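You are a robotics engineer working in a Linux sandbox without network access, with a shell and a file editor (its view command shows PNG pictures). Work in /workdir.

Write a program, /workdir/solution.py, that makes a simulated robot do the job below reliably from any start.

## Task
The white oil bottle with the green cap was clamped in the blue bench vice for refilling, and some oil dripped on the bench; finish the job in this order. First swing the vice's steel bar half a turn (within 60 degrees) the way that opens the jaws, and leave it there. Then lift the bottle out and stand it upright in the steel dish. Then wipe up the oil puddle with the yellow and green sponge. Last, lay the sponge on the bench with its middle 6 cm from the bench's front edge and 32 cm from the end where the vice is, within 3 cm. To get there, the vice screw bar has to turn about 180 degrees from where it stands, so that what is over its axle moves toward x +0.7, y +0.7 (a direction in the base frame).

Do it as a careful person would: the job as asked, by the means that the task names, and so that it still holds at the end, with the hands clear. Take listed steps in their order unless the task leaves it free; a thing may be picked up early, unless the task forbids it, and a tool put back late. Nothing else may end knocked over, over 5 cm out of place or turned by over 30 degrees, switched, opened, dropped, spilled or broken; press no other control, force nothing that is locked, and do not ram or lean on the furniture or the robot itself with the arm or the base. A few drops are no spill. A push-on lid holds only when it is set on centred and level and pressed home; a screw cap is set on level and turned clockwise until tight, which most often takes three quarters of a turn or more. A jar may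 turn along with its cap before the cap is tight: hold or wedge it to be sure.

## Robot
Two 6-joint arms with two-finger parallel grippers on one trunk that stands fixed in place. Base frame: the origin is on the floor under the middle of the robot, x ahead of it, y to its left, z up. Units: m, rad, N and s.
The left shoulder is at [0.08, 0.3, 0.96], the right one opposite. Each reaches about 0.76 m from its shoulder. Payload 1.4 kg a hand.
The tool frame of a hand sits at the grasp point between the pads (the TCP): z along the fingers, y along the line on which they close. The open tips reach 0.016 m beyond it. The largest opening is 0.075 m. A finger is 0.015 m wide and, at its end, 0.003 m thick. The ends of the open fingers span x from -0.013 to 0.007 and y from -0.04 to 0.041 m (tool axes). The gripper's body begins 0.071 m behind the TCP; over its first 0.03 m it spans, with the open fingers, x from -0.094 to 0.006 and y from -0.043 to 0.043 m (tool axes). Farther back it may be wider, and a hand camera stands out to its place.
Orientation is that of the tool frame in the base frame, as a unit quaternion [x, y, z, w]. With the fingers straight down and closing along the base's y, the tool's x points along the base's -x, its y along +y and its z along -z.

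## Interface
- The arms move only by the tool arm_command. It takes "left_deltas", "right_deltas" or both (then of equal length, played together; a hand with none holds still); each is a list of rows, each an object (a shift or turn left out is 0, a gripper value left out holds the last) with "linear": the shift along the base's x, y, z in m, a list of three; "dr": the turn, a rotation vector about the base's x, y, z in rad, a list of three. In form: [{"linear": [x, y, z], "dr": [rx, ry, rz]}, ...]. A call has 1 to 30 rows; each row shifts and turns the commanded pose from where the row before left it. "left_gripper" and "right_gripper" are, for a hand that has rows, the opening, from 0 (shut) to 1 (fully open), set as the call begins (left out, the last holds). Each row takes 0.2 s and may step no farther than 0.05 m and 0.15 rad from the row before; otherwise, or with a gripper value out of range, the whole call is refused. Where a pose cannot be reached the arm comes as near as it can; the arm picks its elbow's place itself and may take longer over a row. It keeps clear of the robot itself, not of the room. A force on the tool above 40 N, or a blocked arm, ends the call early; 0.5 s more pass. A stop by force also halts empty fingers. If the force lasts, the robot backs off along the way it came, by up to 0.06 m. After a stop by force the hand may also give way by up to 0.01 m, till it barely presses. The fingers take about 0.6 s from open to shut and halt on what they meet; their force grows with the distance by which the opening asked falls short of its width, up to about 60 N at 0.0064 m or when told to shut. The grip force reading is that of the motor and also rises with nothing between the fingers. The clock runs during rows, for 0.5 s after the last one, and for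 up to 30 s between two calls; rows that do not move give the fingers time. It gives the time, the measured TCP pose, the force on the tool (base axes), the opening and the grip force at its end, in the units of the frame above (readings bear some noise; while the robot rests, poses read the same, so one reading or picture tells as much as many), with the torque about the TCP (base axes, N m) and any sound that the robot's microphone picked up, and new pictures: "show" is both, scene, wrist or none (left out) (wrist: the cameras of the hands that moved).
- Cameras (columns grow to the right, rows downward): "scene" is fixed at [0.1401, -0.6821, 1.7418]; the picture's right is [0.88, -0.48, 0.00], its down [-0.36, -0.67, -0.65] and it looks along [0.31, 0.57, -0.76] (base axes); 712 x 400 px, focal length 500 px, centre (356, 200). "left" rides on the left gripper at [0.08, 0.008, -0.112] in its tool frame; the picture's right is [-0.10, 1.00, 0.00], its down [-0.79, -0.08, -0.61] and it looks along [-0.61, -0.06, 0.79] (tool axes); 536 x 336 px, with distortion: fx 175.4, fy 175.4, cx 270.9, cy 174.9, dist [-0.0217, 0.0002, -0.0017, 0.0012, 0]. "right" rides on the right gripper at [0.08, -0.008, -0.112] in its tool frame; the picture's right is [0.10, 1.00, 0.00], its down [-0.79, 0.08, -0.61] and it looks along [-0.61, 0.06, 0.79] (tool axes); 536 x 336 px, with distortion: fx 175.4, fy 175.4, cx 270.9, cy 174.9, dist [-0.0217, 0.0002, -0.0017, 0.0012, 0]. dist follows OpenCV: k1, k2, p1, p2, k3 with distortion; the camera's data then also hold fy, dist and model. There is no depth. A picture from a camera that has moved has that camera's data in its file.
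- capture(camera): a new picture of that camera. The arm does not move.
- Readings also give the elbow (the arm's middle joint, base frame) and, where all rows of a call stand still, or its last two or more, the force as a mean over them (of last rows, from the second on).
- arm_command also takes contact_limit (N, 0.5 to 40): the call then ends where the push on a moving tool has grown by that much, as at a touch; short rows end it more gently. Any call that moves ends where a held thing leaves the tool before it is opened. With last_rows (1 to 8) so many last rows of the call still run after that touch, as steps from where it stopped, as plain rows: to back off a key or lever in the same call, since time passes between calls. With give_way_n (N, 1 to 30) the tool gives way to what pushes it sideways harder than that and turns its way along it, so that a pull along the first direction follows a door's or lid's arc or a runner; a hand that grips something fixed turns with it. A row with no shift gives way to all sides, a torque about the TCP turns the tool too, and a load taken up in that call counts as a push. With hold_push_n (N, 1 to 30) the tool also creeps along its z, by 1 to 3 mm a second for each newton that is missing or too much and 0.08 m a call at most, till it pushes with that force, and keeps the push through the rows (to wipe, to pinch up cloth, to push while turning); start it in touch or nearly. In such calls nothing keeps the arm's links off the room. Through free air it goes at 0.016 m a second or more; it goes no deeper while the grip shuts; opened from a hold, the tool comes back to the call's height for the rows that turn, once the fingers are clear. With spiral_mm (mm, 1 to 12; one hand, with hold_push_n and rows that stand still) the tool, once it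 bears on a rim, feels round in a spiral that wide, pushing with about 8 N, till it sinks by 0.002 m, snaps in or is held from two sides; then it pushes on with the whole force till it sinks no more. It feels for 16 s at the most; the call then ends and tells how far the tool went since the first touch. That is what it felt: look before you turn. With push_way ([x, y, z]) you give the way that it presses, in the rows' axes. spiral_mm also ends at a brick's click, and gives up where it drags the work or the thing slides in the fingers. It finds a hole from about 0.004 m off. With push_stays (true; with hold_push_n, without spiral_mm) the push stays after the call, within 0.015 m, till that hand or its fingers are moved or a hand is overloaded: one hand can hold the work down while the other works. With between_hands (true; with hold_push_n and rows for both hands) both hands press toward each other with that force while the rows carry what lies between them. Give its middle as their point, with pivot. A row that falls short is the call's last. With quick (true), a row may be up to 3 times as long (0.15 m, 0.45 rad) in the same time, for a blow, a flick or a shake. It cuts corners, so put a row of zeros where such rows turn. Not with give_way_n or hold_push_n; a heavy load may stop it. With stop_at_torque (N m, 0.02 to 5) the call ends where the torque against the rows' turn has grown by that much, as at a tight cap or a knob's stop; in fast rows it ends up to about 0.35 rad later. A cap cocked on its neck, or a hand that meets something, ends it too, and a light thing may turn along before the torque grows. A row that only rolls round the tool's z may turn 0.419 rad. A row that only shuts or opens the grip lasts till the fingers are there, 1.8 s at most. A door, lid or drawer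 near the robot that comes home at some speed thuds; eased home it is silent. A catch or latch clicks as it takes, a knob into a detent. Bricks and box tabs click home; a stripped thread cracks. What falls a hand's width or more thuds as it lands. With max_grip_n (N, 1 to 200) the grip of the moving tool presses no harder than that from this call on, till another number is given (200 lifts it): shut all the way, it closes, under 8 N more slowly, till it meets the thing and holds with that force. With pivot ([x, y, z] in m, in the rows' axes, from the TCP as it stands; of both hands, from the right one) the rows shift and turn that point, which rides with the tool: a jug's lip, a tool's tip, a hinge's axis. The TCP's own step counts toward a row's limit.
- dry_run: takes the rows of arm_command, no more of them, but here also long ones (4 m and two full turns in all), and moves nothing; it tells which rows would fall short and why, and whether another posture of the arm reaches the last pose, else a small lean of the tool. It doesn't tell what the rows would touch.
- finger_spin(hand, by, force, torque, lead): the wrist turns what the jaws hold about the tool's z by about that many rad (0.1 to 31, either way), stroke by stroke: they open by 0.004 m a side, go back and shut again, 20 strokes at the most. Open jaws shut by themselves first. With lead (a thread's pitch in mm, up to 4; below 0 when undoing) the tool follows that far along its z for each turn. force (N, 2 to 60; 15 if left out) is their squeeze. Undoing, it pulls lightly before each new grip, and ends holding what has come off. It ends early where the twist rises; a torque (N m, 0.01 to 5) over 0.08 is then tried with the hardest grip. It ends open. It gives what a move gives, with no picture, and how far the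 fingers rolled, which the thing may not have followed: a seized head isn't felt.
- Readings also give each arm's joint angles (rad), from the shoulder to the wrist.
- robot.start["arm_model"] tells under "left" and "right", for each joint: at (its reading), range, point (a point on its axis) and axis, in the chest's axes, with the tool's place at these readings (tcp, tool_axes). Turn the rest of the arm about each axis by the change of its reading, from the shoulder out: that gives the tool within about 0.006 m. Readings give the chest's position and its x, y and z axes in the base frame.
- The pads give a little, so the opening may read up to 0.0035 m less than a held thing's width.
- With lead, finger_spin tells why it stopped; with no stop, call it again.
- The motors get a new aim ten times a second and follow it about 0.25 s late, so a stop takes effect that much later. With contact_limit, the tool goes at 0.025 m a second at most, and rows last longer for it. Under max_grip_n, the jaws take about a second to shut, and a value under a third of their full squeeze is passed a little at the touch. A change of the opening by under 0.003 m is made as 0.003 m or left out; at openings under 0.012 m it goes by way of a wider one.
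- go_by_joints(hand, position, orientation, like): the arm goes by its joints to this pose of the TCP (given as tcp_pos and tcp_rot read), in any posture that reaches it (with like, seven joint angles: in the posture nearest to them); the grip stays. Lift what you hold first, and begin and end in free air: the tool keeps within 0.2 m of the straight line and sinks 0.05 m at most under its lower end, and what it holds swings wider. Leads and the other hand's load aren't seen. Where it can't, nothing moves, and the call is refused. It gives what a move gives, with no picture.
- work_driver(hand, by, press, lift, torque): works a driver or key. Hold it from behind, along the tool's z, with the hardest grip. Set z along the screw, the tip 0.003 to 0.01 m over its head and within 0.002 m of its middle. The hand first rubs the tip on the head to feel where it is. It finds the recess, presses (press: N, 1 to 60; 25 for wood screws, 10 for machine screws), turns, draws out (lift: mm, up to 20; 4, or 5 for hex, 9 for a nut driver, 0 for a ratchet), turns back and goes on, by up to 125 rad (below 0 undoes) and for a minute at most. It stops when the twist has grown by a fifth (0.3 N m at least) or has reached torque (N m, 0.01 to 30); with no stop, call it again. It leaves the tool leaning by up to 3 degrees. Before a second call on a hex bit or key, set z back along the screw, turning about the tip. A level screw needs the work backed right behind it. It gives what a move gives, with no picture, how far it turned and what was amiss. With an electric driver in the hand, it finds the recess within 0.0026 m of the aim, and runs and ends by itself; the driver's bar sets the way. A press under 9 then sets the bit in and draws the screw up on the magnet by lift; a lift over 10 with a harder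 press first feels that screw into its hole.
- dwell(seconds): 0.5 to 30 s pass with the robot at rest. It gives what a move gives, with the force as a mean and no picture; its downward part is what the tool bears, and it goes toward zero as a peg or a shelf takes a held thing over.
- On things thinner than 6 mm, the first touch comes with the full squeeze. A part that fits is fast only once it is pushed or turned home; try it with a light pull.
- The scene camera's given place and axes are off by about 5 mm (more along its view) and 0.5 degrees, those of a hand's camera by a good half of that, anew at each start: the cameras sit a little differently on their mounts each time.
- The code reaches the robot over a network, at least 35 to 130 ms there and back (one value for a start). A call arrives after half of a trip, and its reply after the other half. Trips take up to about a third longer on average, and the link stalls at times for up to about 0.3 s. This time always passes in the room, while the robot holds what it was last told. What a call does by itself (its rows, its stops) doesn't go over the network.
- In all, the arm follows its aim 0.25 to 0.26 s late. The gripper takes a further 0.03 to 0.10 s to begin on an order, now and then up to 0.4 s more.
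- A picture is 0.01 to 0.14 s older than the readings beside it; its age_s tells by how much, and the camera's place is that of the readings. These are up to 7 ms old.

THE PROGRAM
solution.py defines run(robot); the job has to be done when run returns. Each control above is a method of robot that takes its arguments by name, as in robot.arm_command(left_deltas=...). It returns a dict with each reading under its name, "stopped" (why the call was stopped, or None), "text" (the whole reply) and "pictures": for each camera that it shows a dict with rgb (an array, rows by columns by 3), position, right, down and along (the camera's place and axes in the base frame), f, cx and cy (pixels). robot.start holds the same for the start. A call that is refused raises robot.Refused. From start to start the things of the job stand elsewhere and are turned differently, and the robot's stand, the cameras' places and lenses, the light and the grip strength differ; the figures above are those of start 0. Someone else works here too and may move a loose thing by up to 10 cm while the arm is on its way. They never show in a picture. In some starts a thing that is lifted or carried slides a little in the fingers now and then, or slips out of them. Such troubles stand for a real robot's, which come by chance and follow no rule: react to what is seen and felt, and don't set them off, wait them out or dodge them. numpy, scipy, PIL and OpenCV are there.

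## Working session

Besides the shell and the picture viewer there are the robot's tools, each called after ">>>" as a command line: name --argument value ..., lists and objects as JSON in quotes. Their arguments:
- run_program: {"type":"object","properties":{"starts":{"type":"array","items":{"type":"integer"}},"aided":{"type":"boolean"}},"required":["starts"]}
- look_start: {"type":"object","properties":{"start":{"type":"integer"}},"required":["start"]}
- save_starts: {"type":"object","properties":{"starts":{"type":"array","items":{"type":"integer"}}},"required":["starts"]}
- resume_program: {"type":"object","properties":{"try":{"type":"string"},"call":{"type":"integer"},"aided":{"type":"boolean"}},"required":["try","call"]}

Start 0 reads:
time: 0.0
left_tcp_pos: [0.397, 0.3006, 0.8854]
left_tcp_rot: [0.001, 1.0, -0.004, 0.001]
left_wrist_force: [-1.1, 0.1, -0.3]
left_ft_torque: [-0.03, 0.02, -0.02]
left_finger_gap: 0.075
left_grip_force: 0.0
left_joint angles: [-0.005, 0.466, 0.0, 1.627, 1.047, 1.562, -0.007]
left_elbow: [0.1981, 0.3008, 1.196]
right_tcp_pos: [0.3067, -0.2982, 0.8843]
right_tcp_rot: [-0.004, 1.0, 0.003, 0.002]
right_wrist_force: [0.1, -0.3, -0.1]
right_ft_torque: [0.03, 0.01, -0.01]
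right_finger_gap: 0.075
right_grip_force: 0.0
right_joint angles: [0.005, 0.14, 0.0, 2.065, 0.934, 1.566, -0.005]
right_elbow: [0.117, -0.2998, 1.2208]
chest position: [0.0001, 0.0001, 0.96]
chest axes: [[1.0, 0.0, 0.0], [0.0, 1.0, 0.0], [0.0, 0.0, 1.0]]
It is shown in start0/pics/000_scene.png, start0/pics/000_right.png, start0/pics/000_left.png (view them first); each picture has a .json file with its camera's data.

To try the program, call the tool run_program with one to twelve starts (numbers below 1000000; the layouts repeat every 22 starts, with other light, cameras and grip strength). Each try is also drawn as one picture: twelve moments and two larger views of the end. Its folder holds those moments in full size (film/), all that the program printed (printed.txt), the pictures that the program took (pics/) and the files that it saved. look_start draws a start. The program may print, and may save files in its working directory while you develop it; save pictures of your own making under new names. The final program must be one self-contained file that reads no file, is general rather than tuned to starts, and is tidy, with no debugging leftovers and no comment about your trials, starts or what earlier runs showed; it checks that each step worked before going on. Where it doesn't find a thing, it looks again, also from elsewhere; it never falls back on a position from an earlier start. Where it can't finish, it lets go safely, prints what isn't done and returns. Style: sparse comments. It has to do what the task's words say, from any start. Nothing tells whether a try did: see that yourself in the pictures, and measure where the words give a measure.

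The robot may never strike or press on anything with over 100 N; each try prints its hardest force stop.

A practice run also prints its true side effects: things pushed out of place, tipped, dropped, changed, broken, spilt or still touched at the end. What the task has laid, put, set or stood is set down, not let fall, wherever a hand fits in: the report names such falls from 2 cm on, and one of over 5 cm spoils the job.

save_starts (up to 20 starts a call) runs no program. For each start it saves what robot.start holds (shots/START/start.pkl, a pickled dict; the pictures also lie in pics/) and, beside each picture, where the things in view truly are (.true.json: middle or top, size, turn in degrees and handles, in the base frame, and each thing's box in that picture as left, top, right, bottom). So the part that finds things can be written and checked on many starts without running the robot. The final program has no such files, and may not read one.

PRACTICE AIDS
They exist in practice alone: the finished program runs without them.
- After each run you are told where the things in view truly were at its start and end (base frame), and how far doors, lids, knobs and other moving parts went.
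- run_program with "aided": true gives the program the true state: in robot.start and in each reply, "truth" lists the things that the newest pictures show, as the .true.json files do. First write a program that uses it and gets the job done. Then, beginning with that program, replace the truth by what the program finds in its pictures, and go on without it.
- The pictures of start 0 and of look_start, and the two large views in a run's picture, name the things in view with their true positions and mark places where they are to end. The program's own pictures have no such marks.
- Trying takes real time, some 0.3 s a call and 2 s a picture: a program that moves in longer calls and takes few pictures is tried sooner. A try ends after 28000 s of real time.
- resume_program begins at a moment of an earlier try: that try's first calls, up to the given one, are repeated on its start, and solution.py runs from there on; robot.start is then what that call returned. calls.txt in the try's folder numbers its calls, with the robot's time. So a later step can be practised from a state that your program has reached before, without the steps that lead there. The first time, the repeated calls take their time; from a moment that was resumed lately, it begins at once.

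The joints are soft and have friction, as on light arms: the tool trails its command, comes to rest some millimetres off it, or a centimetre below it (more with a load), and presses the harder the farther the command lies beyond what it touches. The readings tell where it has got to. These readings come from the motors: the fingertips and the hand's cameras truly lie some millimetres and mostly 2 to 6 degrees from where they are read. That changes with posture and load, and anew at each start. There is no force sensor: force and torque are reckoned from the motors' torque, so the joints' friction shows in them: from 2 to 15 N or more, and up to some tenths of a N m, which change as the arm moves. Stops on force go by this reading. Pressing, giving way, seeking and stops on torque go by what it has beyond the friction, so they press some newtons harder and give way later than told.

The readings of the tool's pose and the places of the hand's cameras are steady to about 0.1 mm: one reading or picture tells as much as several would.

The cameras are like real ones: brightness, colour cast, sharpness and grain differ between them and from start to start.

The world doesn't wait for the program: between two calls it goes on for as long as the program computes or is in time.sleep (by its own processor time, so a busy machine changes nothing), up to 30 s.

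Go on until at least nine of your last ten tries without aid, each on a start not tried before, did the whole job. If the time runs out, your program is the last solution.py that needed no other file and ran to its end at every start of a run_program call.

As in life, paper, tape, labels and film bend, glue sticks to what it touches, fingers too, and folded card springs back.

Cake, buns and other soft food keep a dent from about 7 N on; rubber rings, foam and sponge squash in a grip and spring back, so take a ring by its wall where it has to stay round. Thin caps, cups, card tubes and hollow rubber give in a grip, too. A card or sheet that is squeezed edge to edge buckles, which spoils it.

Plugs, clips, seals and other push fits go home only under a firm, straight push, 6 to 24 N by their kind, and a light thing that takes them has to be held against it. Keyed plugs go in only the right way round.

```bash
cd /workdir; ls -laR . | head -60; cat start0/pics/*.json; nproc; python3 -V
```

```text
.:
total 16
drwxr-xr-x  4 agent agent 4096 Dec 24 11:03 .
drwxr-xr-x 22 root  root  4096 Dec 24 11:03 ..
drwxr-xr-x  2 agent agent 4096 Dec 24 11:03 pics
drwxr-xr-x  3 agent agent 4096 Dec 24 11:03 start0

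./pics:
total 8
drwxr-xr-x 2 agent agent 4096 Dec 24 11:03 .
drwxr-xr-x 4 agent agent 4096 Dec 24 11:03 ..

./start0:
total 12
drwxr-xr-x 3 agent agent 4096 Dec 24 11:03 .
drwxr-xr-x 4 agent agent 4096 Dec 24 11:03 ..
drwxr-xr-x 2 agent agent 4096 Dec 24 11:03 pics

./start0/pics:
total 984
drwxr-xr-x 2 agent agent   4096 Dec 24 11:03 .
drwxr-xr-x 3 agent agent   4096 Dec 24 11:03 ..
-rw-r--r-- 1 agent agent    275 Jan  1  1970 000_left.json
-rw-r--r-- 1 agent agent 275499 Jan  1  1970 000_left.png
-rw-r--r-- 1 agent agent    277 Jan  1  1970 000_right.json
-rw-r--r-- 1 agent agent 276235 Jan  1  1970 000_right.png
-rw-r--r-- 1 agent agent    199 Jan  1  1970 000_scene.json
-rw-r--r-- 1 agent agent 427371 Jan  1  1970 000_scene.png
{"position": [0.3174, 0.3098, 0.9976], "right": [0.0997, 0.995, -0.009], "down": [0.7861, -0.0733, 0.6138], "along": [0.61, -0.0683, -0.7894], "f": 175.4, "cx": 270.9, "cy": 174.9, "fy": 175.4, "dist": [-0.0217, 0.0002, -0.0017, 0.0012, 0], "model": "radial", "age_s": 0.042}{"position": [0.2272, -0.307, 0.9966], "right": [-0.1062, 0.9943, 0.0052], "down": [0.7839, 0.0805, 0.6157], "along": [0.6117, 0.0693, -0.7881], "f": 175.4, "cx": 270.9, "cy": 174.9, "fy": 175.4, "dist": [-0.0217, 0.0002, -0.0017, 0.0012, 0], "model": "radial", "age_s": 0.034}{"position": [0.1401, -0.6821, 1.7418], "right": [0.8781, -0.4785, 0.0], "down": [-0.3638, -0.6676, -0.6496], "along": [0.3108, 0.5704, -0.7603], "f": 500.5, "cx": 356.0, "cy": 200.0, "age_s": 0.036}2
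Python 3.13.15
```

View /workdir/start0/pics/000_scene.png

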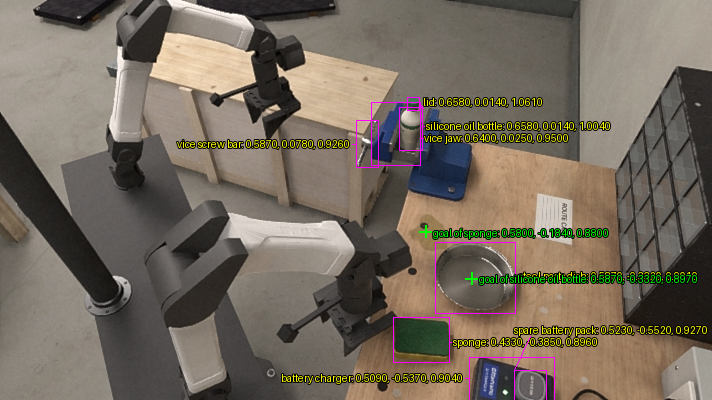

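View /workdir/start0/pics/000_right.png

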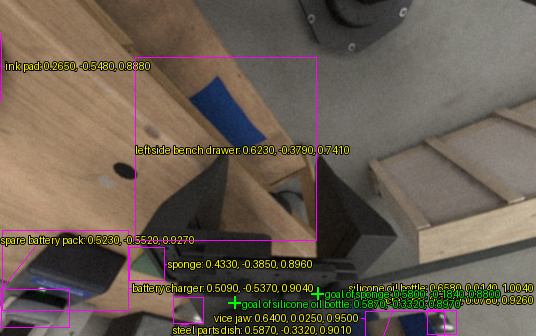

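View /workdir/start0/pics/000_left.png

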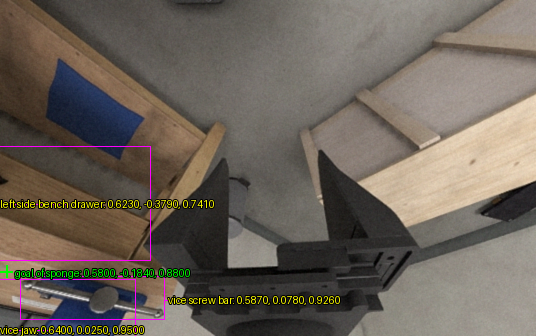

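>>> save_starts --starts '[0,1,2,3,4,5,6,7,8,9,10,11,12,13,14,15,16,17,18,19]'

```text
shots/0: start.pkl, pics/000_scene.true.json, pics/000_right.true.json, pics/000_left.true.json
shots/1: start.pkl, pics/000_scene.true.json, pics/000_right.true.json, pics/000_left.true.json
shots/2: start.pkl, pics/000_scene.true.json, pics/000_right.true.json, pics/000_left.true.json
shots/3: start.pkl, pics/000_scene.true.json, pics/000_right.true.json, pics/000_left.true.json
shots/4: start.pkl, pics/000_scene.true.json, pics/000_right.true.json, pics/000_left.true.json
shots/5: start.pkl, pics/000_scene.true.json, pics/000_right.true.json, pics/000_left.true.json
shots/6: start.pkl, pics/000_scene.true.json, pics/000_right.true.json, pics/000_left.true.json
shots/7: start.pkl, pics/000_scene.true.json, pics/000_right.true.json, pics/000_left.true.json
shots/8: start.pkl, pics/000_scene.true.json, pics/000_right.true.json, pics/000_left.true.json
shots/9: start.pkl, pics/000_scene.true.json, pics/000_right.true.json, pics/000_left.true.json
shots/10: start.pkl, pics/000_scene.true.json, pics/000_right.true.json, pics/000_left.true.json
shots/11: start.pkl, pics/000_scene.true.json, pics/000_right.true.json, pics/000_left.true.json
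shots/12: start.pkl, pics/000_scene.true.json, pics/000_right.true.json, pics/000_left.true.json
shots/13: start.pkl, pics/000_scene.true.json, pics/000_right.true.json, pics/000_left.true.json
shots/14: start.pkl, pics/000_scene.true.json, pics/000_right.true.json, pics/000_left.true.json
shots/15: start.pkl, pics/000_scene.true.json, pics/000_right.true.json, pics/000_left.true.json
shots/16: start.pkl, pics/000_scene.true.json, pics/000_right.true.json, pics/000_left.true.json
shots/17: start.pkl, pics/000_scene.true.json, pics/000_right.true.json, pics/000_left.true.json
shots/18: start.pkl, pics/000_scene.true.json, pics/000_right.true.json, pics/000_left.true.json
shots/19: start.pkl, pics/000_scene.true.json, pics/000_right.true.json, pics/000_left.true.json
```

>>> look_start --start 1

```text
time: 0.0
left_tcp_pos: [0.3977, 0.299, 0.8847]
left_tcp_rot: [0.005, 1.0, 0.001, 0.002]
left_wrist_force: [0.2, 0.6, 0.2]
left_ft_torque: [0.03, -0.02, 0.04]
left_finger_gap: 0.0749
left_grip_force: 0.1
left_joint angles: [0.005, 0.466, 0.0, 1.628, 1.044, 1.573, -0.005]
left_elbow: [0.199, 0.2991, 1.196]
right_tcp_pos: [0.3061, -0.2997, 0.884]
right_tcp_rot: [-0.004, 1.0, -0.002, 0.001]
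right_wrist_force: [-0.1, 0.3, 0.2]
right_ft_torque: [-0.02, -0.02, 0.0]
right_finger_gap: 0.0749
right_grip_force: 0.1
right_joint angles: [0.005, 0.14, 0.0, 2.066, 0.934, 1.576, -0.003]
right_elbow: [0.117, -0.3, 1.2207]
chest position: [-0.0, -0.0, 0.96]
chest axes: [[1.0, 0.0, 0.0], [0.0, 1.0, 0.0], [0.0, 0.0, 1.0]]
pictures: runs/002_start1/pics/000_scene.png, runs/002_start1/pics/000_right.png, runs/002_start1/pics/000_left.png
```

>>> save_starts --starts '[20,21,22,23,24,25,26,27,28,29,30,31,32,33,34,35,36,37,38,39]'

```text
shots/20: start.pkl, pics/000_scene.true.json, pics/000_right.true.json, pics/000_left.true.json
shots/21: start.pkl, pics/000_scene.true.json, pics/000_right.true.json, pics/000_left.true.json
shots/22: start.pkl, pics/000_scene.true.json, pics/000_right.true.json, pics/000_left.true.json
shots/23: start.pkl, pics/000_scene.true.json, pics/000_right.true.json, pics/000_left.true.json
shots/24: start.pkl, pics/000_scene.true.json, pics/000_right.true.json, pics/000_left.true.json
shots/25: start.pkl, pics/000_scene.true.json, pics/000_right.true.json, pics/000_left.true.json
shots/26: start.pkl, pics/000_scene.true.json, pics/000_right.true.json, pics/000_left.true.json
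shots/27: start.pkl, pics/000_scene.true.json, pics/000_right.true.json, pics/000_left.true.json
shots/28: start.pkl, pics/000_scene.true.json, pics/000_right.true.json, pics/000_left.true.json
shots/29: start.pkl, pics/000_scene.true.json, pics/000_right.true.json, pics/000_left.true.json
shots/30: start.pkl, pics/000_scene.true.json, pics/000_right.true.json, pics/000_left.true.json
shots/31: start.pkl, pics/000_scene.true.json, pics/000_right.true.json, pics/000_left.true.json
shots/32: start.pkl, pics/000_scene.true.json, pics/000_right.true.json, pics/000_left.true.json
shots/33: start.pkl, pics/000_scene.true.json, pics/000_right.true.json, pics/000_left.true.json
shots/34: start.pkl, pics/000_scene.true.json, pics/000_right.true.json, pics/000_left.true.json
shots/35: start.pkl, pics/000_scene.true.json, pics/000_right.true.json, pics/000_left.true.json
shots/36: start.pkl, pics/000_scene.true.json, pics/000_right.true.json, pics/000_left.true.json
shots/37: start.pkl, pics/000_scene.true.json, pics/000_right.true.json, pics/000_left.true.json
shots/38: start.pkl, pics/000_scene.true.json, pics/000_right.true.json, pics/000_left.true.json
shots/39: start.pkl, pics/000_scene.true.json, pics/000_right.true.json, pics/000_left.true.json
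```

```bash
cd /workdir; ls shots/0 shots/0/pics; cat shots/0/pics/*.true.json; python3 -c "
import pickle
d=pickle.load(open('shots/0/start.pkl','rb'))
for k,v in d.items():
    if k=='pictures':
        for c,p in v.items(): print(c,{a:(b.shape if a=='rgb' else b) for a,b in p.items()})
    else: print(k,v)
"
```

```text
shots/0:
pics
start.pkl

shots/0/pics:
000_left.json
000_left.png
000_left.true.json
000_right.json
000_right.png
000_right.true.json
000_scene.json
000_scene.png
000_scene.true.json
{"time_s": 0.0, "things": [{"name": "vice screw bar", "centre": [0.587, 0.078, 0.926], "handles": [[0.585, 0.079, 0.926]], "moves": "turns", "axis": [-0.71, 0.71, 0.0], "pivot": [0.598, 0.066, 0.926], "now": 2880.0, "shut_open": [0.0, 200.0], "box": [20, 276, 164, 319]}, {"name": "silicone oil bottle", "centre": [0.658, 0.014, 1.004], "size": [0.046, 0.046, 0.123], "yaw": -135.0, "tilt": 0, "foot_top_z": [0.942, 1.065]}, {"name": "steel parts dish", "centre": [0.587, -0.332, 0.901], "size": [0.15, 0.146, 0.042], "yaw": -135.0, "tilt": 0, "foot_top_z": [0.88, 0.922]}, {"name": "sponge", "centre": [0.433, -0.385, 0.896], "corners": [[0.454, -0.435, 0.909], [0.487, -0.386, 0.883], [0.413, -0.335, 0.883], [0.38, -0.385, 0.897]], "top_z": 0.912}, {"name": "ink pad", "centre": [0.265, -0.548, 0.888], "size": [0.11, 0.144, 0.016], "yaw": -135.0, "tilt": 0, "foot_top_z": [0.88, 0.896]}, {"name": "battery charger", "centre": [0.509, -0.537, 0.904], "size": [0.08, 0.125, 0.048], "yaw": -135.0, "tilt": 0, "foot_top_z": [0.88, 0.928]}, {"name": "spare battery pack", "centre": [0.523, -0.552, 0.927], "size": [0.05, 0.045, 0.054], "yaw": -135.0, "tilt": 0, "foot_top_z": [0.9, 0.953]}, {"name": "left side bench drawer", "centre": [0.623, -0.379, 0.741], "handles": [[0.483, -0.239, 0.764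]], "moves": "slides", "axis": [-0.71, 0.71, 0.0], "now": 0.0, "shut_open": [0.0, 0.385], "box": [-16, 146, 150, 260]}, {"name": "vice jaw", "centre": [0.64, 0.025, 0.95], "moves": "slides", "axis": [-0.71, 0.71, 0.0], "now": 0.048, "shut_open": [0.0, 0.08], "box": [-12, 279, 135, 357]}, {"name": "lid", "centre": [0.658, 0.014, 1.061], "size": [0.024, 0.024, 0.016], "yaw": -135.0, "tilt": 0, "foot_top_z": [1.053, 1.069]}]}{"time_s": 0.0, "things": [{"name": "vice screw bar", "centre": [0.587, 0.078, 0.926], "handles": [[0.585, 0.079, 0.926]], "moves": "turns", "axis": [-0.71, 0.71, 0.0], "pivot": [0.598, 0.066, 0.926], "now": 2880.0, "shut_open": [0.0, 200.0], "box": [427, 310, 456, 334]}, {"name": "silicone oil bottle", "centre": [0.658, 0.014, 1.004], "size": [0.046, 0.046, 0.123], "yaw": -135.0, "tilt": 0, "foot_top_z": [0.942, 1.065], "box": [382, 339, 415, 358]}, {"name": "steel parts dish", "centre": [0.587, -0.332, 0.901], "size": [0.15, 0.146, 0.042], "yaw": -135.0, "tilt": 0, "foot_top_z": [0.88, 0.922], "box": [173, 297, 203, 323]}, {"name": "sponge", "centre": [0.433, -0.385, 0.896], "corners": [[0.454, -0.435, 0.909], [0.487, -0.386, 0.883], [0.413, -0.335, 0.883], [0.38, -0.385, 0.897]], "top_z": 0.912, "box": [129, 247, 164, 280]}, {"name": "ink pad", "centre": [0.265, -0.548, 0.888], "size": [0.11, 0.144, 0.016], "yaw": -135.0, "tilt": 0, "foot_top_z": [0.88, 0.896], "box": [-15, 34, 1, 100]}, {"name": "battery charger", "centre": [0.509, -0.537, 0.904], "size": [0.08, 0.125, 0.048], "yaw": -135.0, "tilt": 0, "foot_top_z": [0.88, 0.928], "box": [2, 230, 128, 310]}, {"name": "spare battery pack", "centre": [0.523, -0.552, 0.927], "size": [0.05, 0.045, 0.054], "yaw": -135.0, "tilt": 0, "foot_top_z": [0.9, 0.953], "box": [1, 289, 69, 327]}, {"name": "left side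 bench drawer", "centre": [0.623, -0.379, 0.741], "handles": [[0.483, -0.239, 0.764]], "moves": "slides", "axis": [-0.71, 0.71, 0.0], "now": 0.0, "shut_open": [0.0, 0.385], "box": [135, 57, 316, 240]}, {"name": "vice jaw", "centre": [0.64, 0.025, 0.95], "moves": "slides", "axis": [-0.71, 0.71, 0.0], "now": 0.048, "shut_open": [0.0, 0.08], "box": [365, 311, 444, 359]}, {"name": "lid", "centre": [0.658, 0.014, 1.061], "size": [0.024, 0.024, 0.016], "yaw": -135.0, "tilt": 0, "foot_top_z": [1.053, 1.069]}]}{"time_s": 0.0, "things": [{"name": "vice screw bar", "centre": [0.587, 0.078, 0.926], "handles": [[0.585, 0.079, 0.926]], "moves": "turns", "axis": [-0.71, 0.71, 0.0], "pivot": [0.598, 0.066, 0.926], "now": 2880.0, "shut_open": [0.0, 200.0], "box": [356, 120, 378, 167]}, {"name": "silicone oil bottle", "centre": [0.658, 0.014, 1.004], "size": [0.046, 0.046, 0.123], "yaw": -135.0, "tilt": 0, "foot_top_z": [0.942, 1.065], "box": [399, 107, 422, 150]}, {"name": "steel parts dish", "centre": [0.587, -0.332, 0.901], "size": [0.15, 0.146, 0.042], "yaw": -135.0, "tilt": 0, "foot_top_z": [0.88, 0.922], "box": [435, 242, 515, 313]}, {"name": "sponge", "centre": [0.433, -0.385, 0.896], "corners": [[0.454, -0.435, 0.909], [0.487, -0.386, 0.883], [0.413, -0.335, 0.883], [0.38, -0.385, 0.897]], "top_z": 0.912, "box": [393, 317, 449, 362]}, {"name": "ink pad", "centre": [0.265, -0.548, 0.888], "size": [0.11, 0.144, 0.016], "yaw": -135.0, "tilt": 0, "foot_top_z": [0.88, 0.896]}, {"name": "battery charger", "centre": [0.509, -0.537, 0.904], "size": [0.08, 0.125, 0.048], "yaw": -135.0, "tilt": 0, "foot_top_z": [0.88, 0.928], "box": [469, 357, 554, 400]}, {"name": "spare battery pack", "centre": [0.523, -0.552, 0.927], "size": [0.05, 0.045, 0.054], "yaw": -135.0, "tilt": 0, "foot_top_z": [0.9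, 0.953], "box": [514, 370, 546, 400]}, {"name": "left side bench drawer", "centre": [0.623, -0.379, 0.741], "handles": [[0.483, -0.239, 0.764]], "moves": "slides", "axis": [-0.71, 0.71, 0.0], "now": 0.0, "shut_open": [0.0, 0.385]}, {"name": "vice jaw", "centre": [0.64, 0.025, 0.95], "moves": "slides", "axis": [-0.71, 0.71, 0.0], "now": 0.048, "shut_open": [0.0, 0.08], "box": [371, 102, 420, 165]}, {"name": "lid", "centre": [0.658, 0.014, 1.061], "size": [0.024, 0.024, 0.016], "yaw": -135.0, "tilt": 0, "foot_top_z": [1.053, 1.069], "box": [407, 97, 419, 110]}]}stopped None
text time: 0.0
left_tcp_pos: [0.397, 0.3006, 0.8854]
left_tcp_rot: [0.001, 1.0, -0.004, 0.001]
left_wrist_force: [-1.1, 0.1, -0.3]
left_ft_torque: [-0.03, 0.02, -0.02]
left_finger_gap: 0.075
left_grip_force: 0.0
left_joint angles: [-0.005, 0.466, 0.0, 1.627, 1.047, 1.562, -0.007]
left_elbow: [0.1981, 0.3008, 1.196]
right_tcp_pos: [0.3067, -0.2982, 0.8843]
right_tcp_rot: [-0.004, 1.0, 0.003, 0.002]
right_wrist_force: [0.1, -0.3, -0.1]
right_ft_torque: [0.03, 0.01, -0.01]
right_finger_gap: 0.075
right_grip_force: 0.0
right_joint angles: [0.005, 0.14, 0.0, 2.065, 0.934, 1.566, -0.005]
right_elbow: [0.117, -0.2998, 1.2208]
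chest position: [0.0001, 0.0001, 0.96]
chest axes: [[1.0, 0.0, 0.0], [0.0, 1.0, 0.0], [0.0, 0.0, 1.0]]
time 0.0
left_tcp_pos [0.397, 0.3006, 0.8854]
left_tcp_rot [0.001, 1.0, -0.004, 0.001]
left_wrist_force [-1.1, 0.1, -0.3]
left_ft_torque [-0.03, 0.02, -0.02]
left_finger_gap 0.075
left_grip_force 0.0
left_joint angles [-0.005, 0.466, 0.0, 1.627, 1.047, 1.562, -0.007]
left_elbow [0.1981, 0.3008, 1.196]
right_tcp_pos [0.3067, -0.2982, 0.8843]
right_tcp_rot [-0.004, 1.0, 0.003, 0.002]
right_wrist_force [0.1, -0.3, -0.1]
right_ft_torque [0.03, 0.01, -0.01]
right_finger_gap 0.075
right_grip_force 0.0
right_joint angles [0.005, 0.14, 0.0, 2.065, 0.934, 1.566, -0.005]
right_elbow [0.117, -0.2998, 1.2208]
chest position [0.0001, 0.0001, 0.96]
chest axes [[1.0, 0.0, 0.0], [0.0, 1.0, 0.0], [0.0, 0.0, 1.0]]
scene {'position': array([ 0.1401, -0.6821,  1.7418]), 'right': array([ 0.8781, -0.4785,  0.    ]), 'down': array([-0.3638, -0.6676, -0.6496]), 'along': array([ 0.3108,  0.5704, -0.7603]), 'f': 500.5, 'cx': 356.0, 'cy': 200.0, 'age_s': 0.036, 'rgb': (400, 712, 3)}
right {'position': array([ 0.2272, -0.307 ,  0.9966]), 'right': array([-0.1062,  0.9943,  0.0052]), 'down': array([0.7839, 0.0805, 0.6157]), 'along': array([ 0.6117,  0.0693, -0.7881]), 'f': 175.4, 'cx': 270.9, 'cy': 174.9, 'fy': 175.4, 'dist': array([-0.0217,  0.0002, -0.0017,  0.0012,  0.    ]), 'model': 'radial', 'age_s': 0.034, 'rgb': (336, 536, 3)}
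left {'position': array([0.3174, 0.3098, 0.9976]), 'right': array([ 0.0997,  0.995 , -0.009 ]), 'down': array([ 0.7861, -0.0733,  0.6138]), 'along': array([ 0.61  , -0.0683, -0.7894]), 'f': 175.4, 'cx': 270.9, 'cy': 174.9, 'fy': 175.4, 'dist': array([-0.0217,  0.0002, -0.0017,  0.0012,  0.    ]), 'model': 'radial', 'age_s': 0.042, 'rgb': (336, 536, 3)}
arm_model {'left': {'at': [-0.00541, 0.4653, 0.0, 1.62734, 1.04772, 1.56172, -0.00681], 'range': [[-2.58309, 3.01942], [-1.53589, 2.05949], [0.0, 0.0], [0.03491, 3.05433], [-1.53589, 1.53589], [0.03491, 3.10669], [-2.05949, 2.05949]], 'point': [[0.06, 0.3, -0.0409], [0.08, 0.3001, 0.0], [0.08, 0.3001, 0.0], [0.1984, 0.3007, 0.2359], [0.4407, 0.302, 0.1658], [0.4803, 0.3023, 0.0919], [0.4409, 0.3017, 0.0565]], 'axis': [[0.0, 0.0, -1.0], [-0.0054, 1.0, 0.0], [0.0, 0.0, 0.0], [-0.0054, 1.0, 0.0], [-0.0054, 1.0, 0.0], [1.0, 0.0054, 0.0012], [-0.0012, 0.0091, 1.0]], 'slides': [False, False, False, False, False, False, False], 'tcp': [0.397, 0.3006, -0.0745], 'tool_axes': [[-1.0, 0.0014, -0.0012], [0.0015, 1.0, -0.0091], [0.0012, -0.0091, -1.0]]}, 'right': {'at': [0.00436, 0.13928, 0.0, 2.06438, 0.9341, 1.56504, -0.00471], 'range': [[-2.58309, 3.01942], [-1.53589, 2.05949], [0.0, 0.0], [0.03491, 3.05433], [-1.53589, 1.53589], [0.03491, 3.10669], [-2.05949, 2.05949]], 'point': [[0.06, -0.3, -0.0409], [0.08, -0.2999, 0.0], [0.08, -0.2999, 0.0], [0.1167, -0.2997, 0.2614], [0.3497, -0.2987, 0.1649], [0.3895, -0.2986, 0.091], [0.3501, -0.2985, 0.0556]], 'axis': [[0.0, 0.0, 1.0], [-0.0044, 1.0, 0.0], [0.0, 0.0, 0.0], [-0.0044, 1.0, 0.0], [-0.0044, 1.0, 0.0], [-1.0, -0.0044, -0.0037], [0.0037, 0.0057, -1.0]], 'slides': [False, False, False, False, False, False, False], 'tcp': [0.3066, -0.2982, -0.0756], 'tool_axes': [[-1.0, -0.0091, -0.0037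], [-0.0091, 0.9999, 0.0057], [0.0037, 0.0057, -1.0]]}}
```

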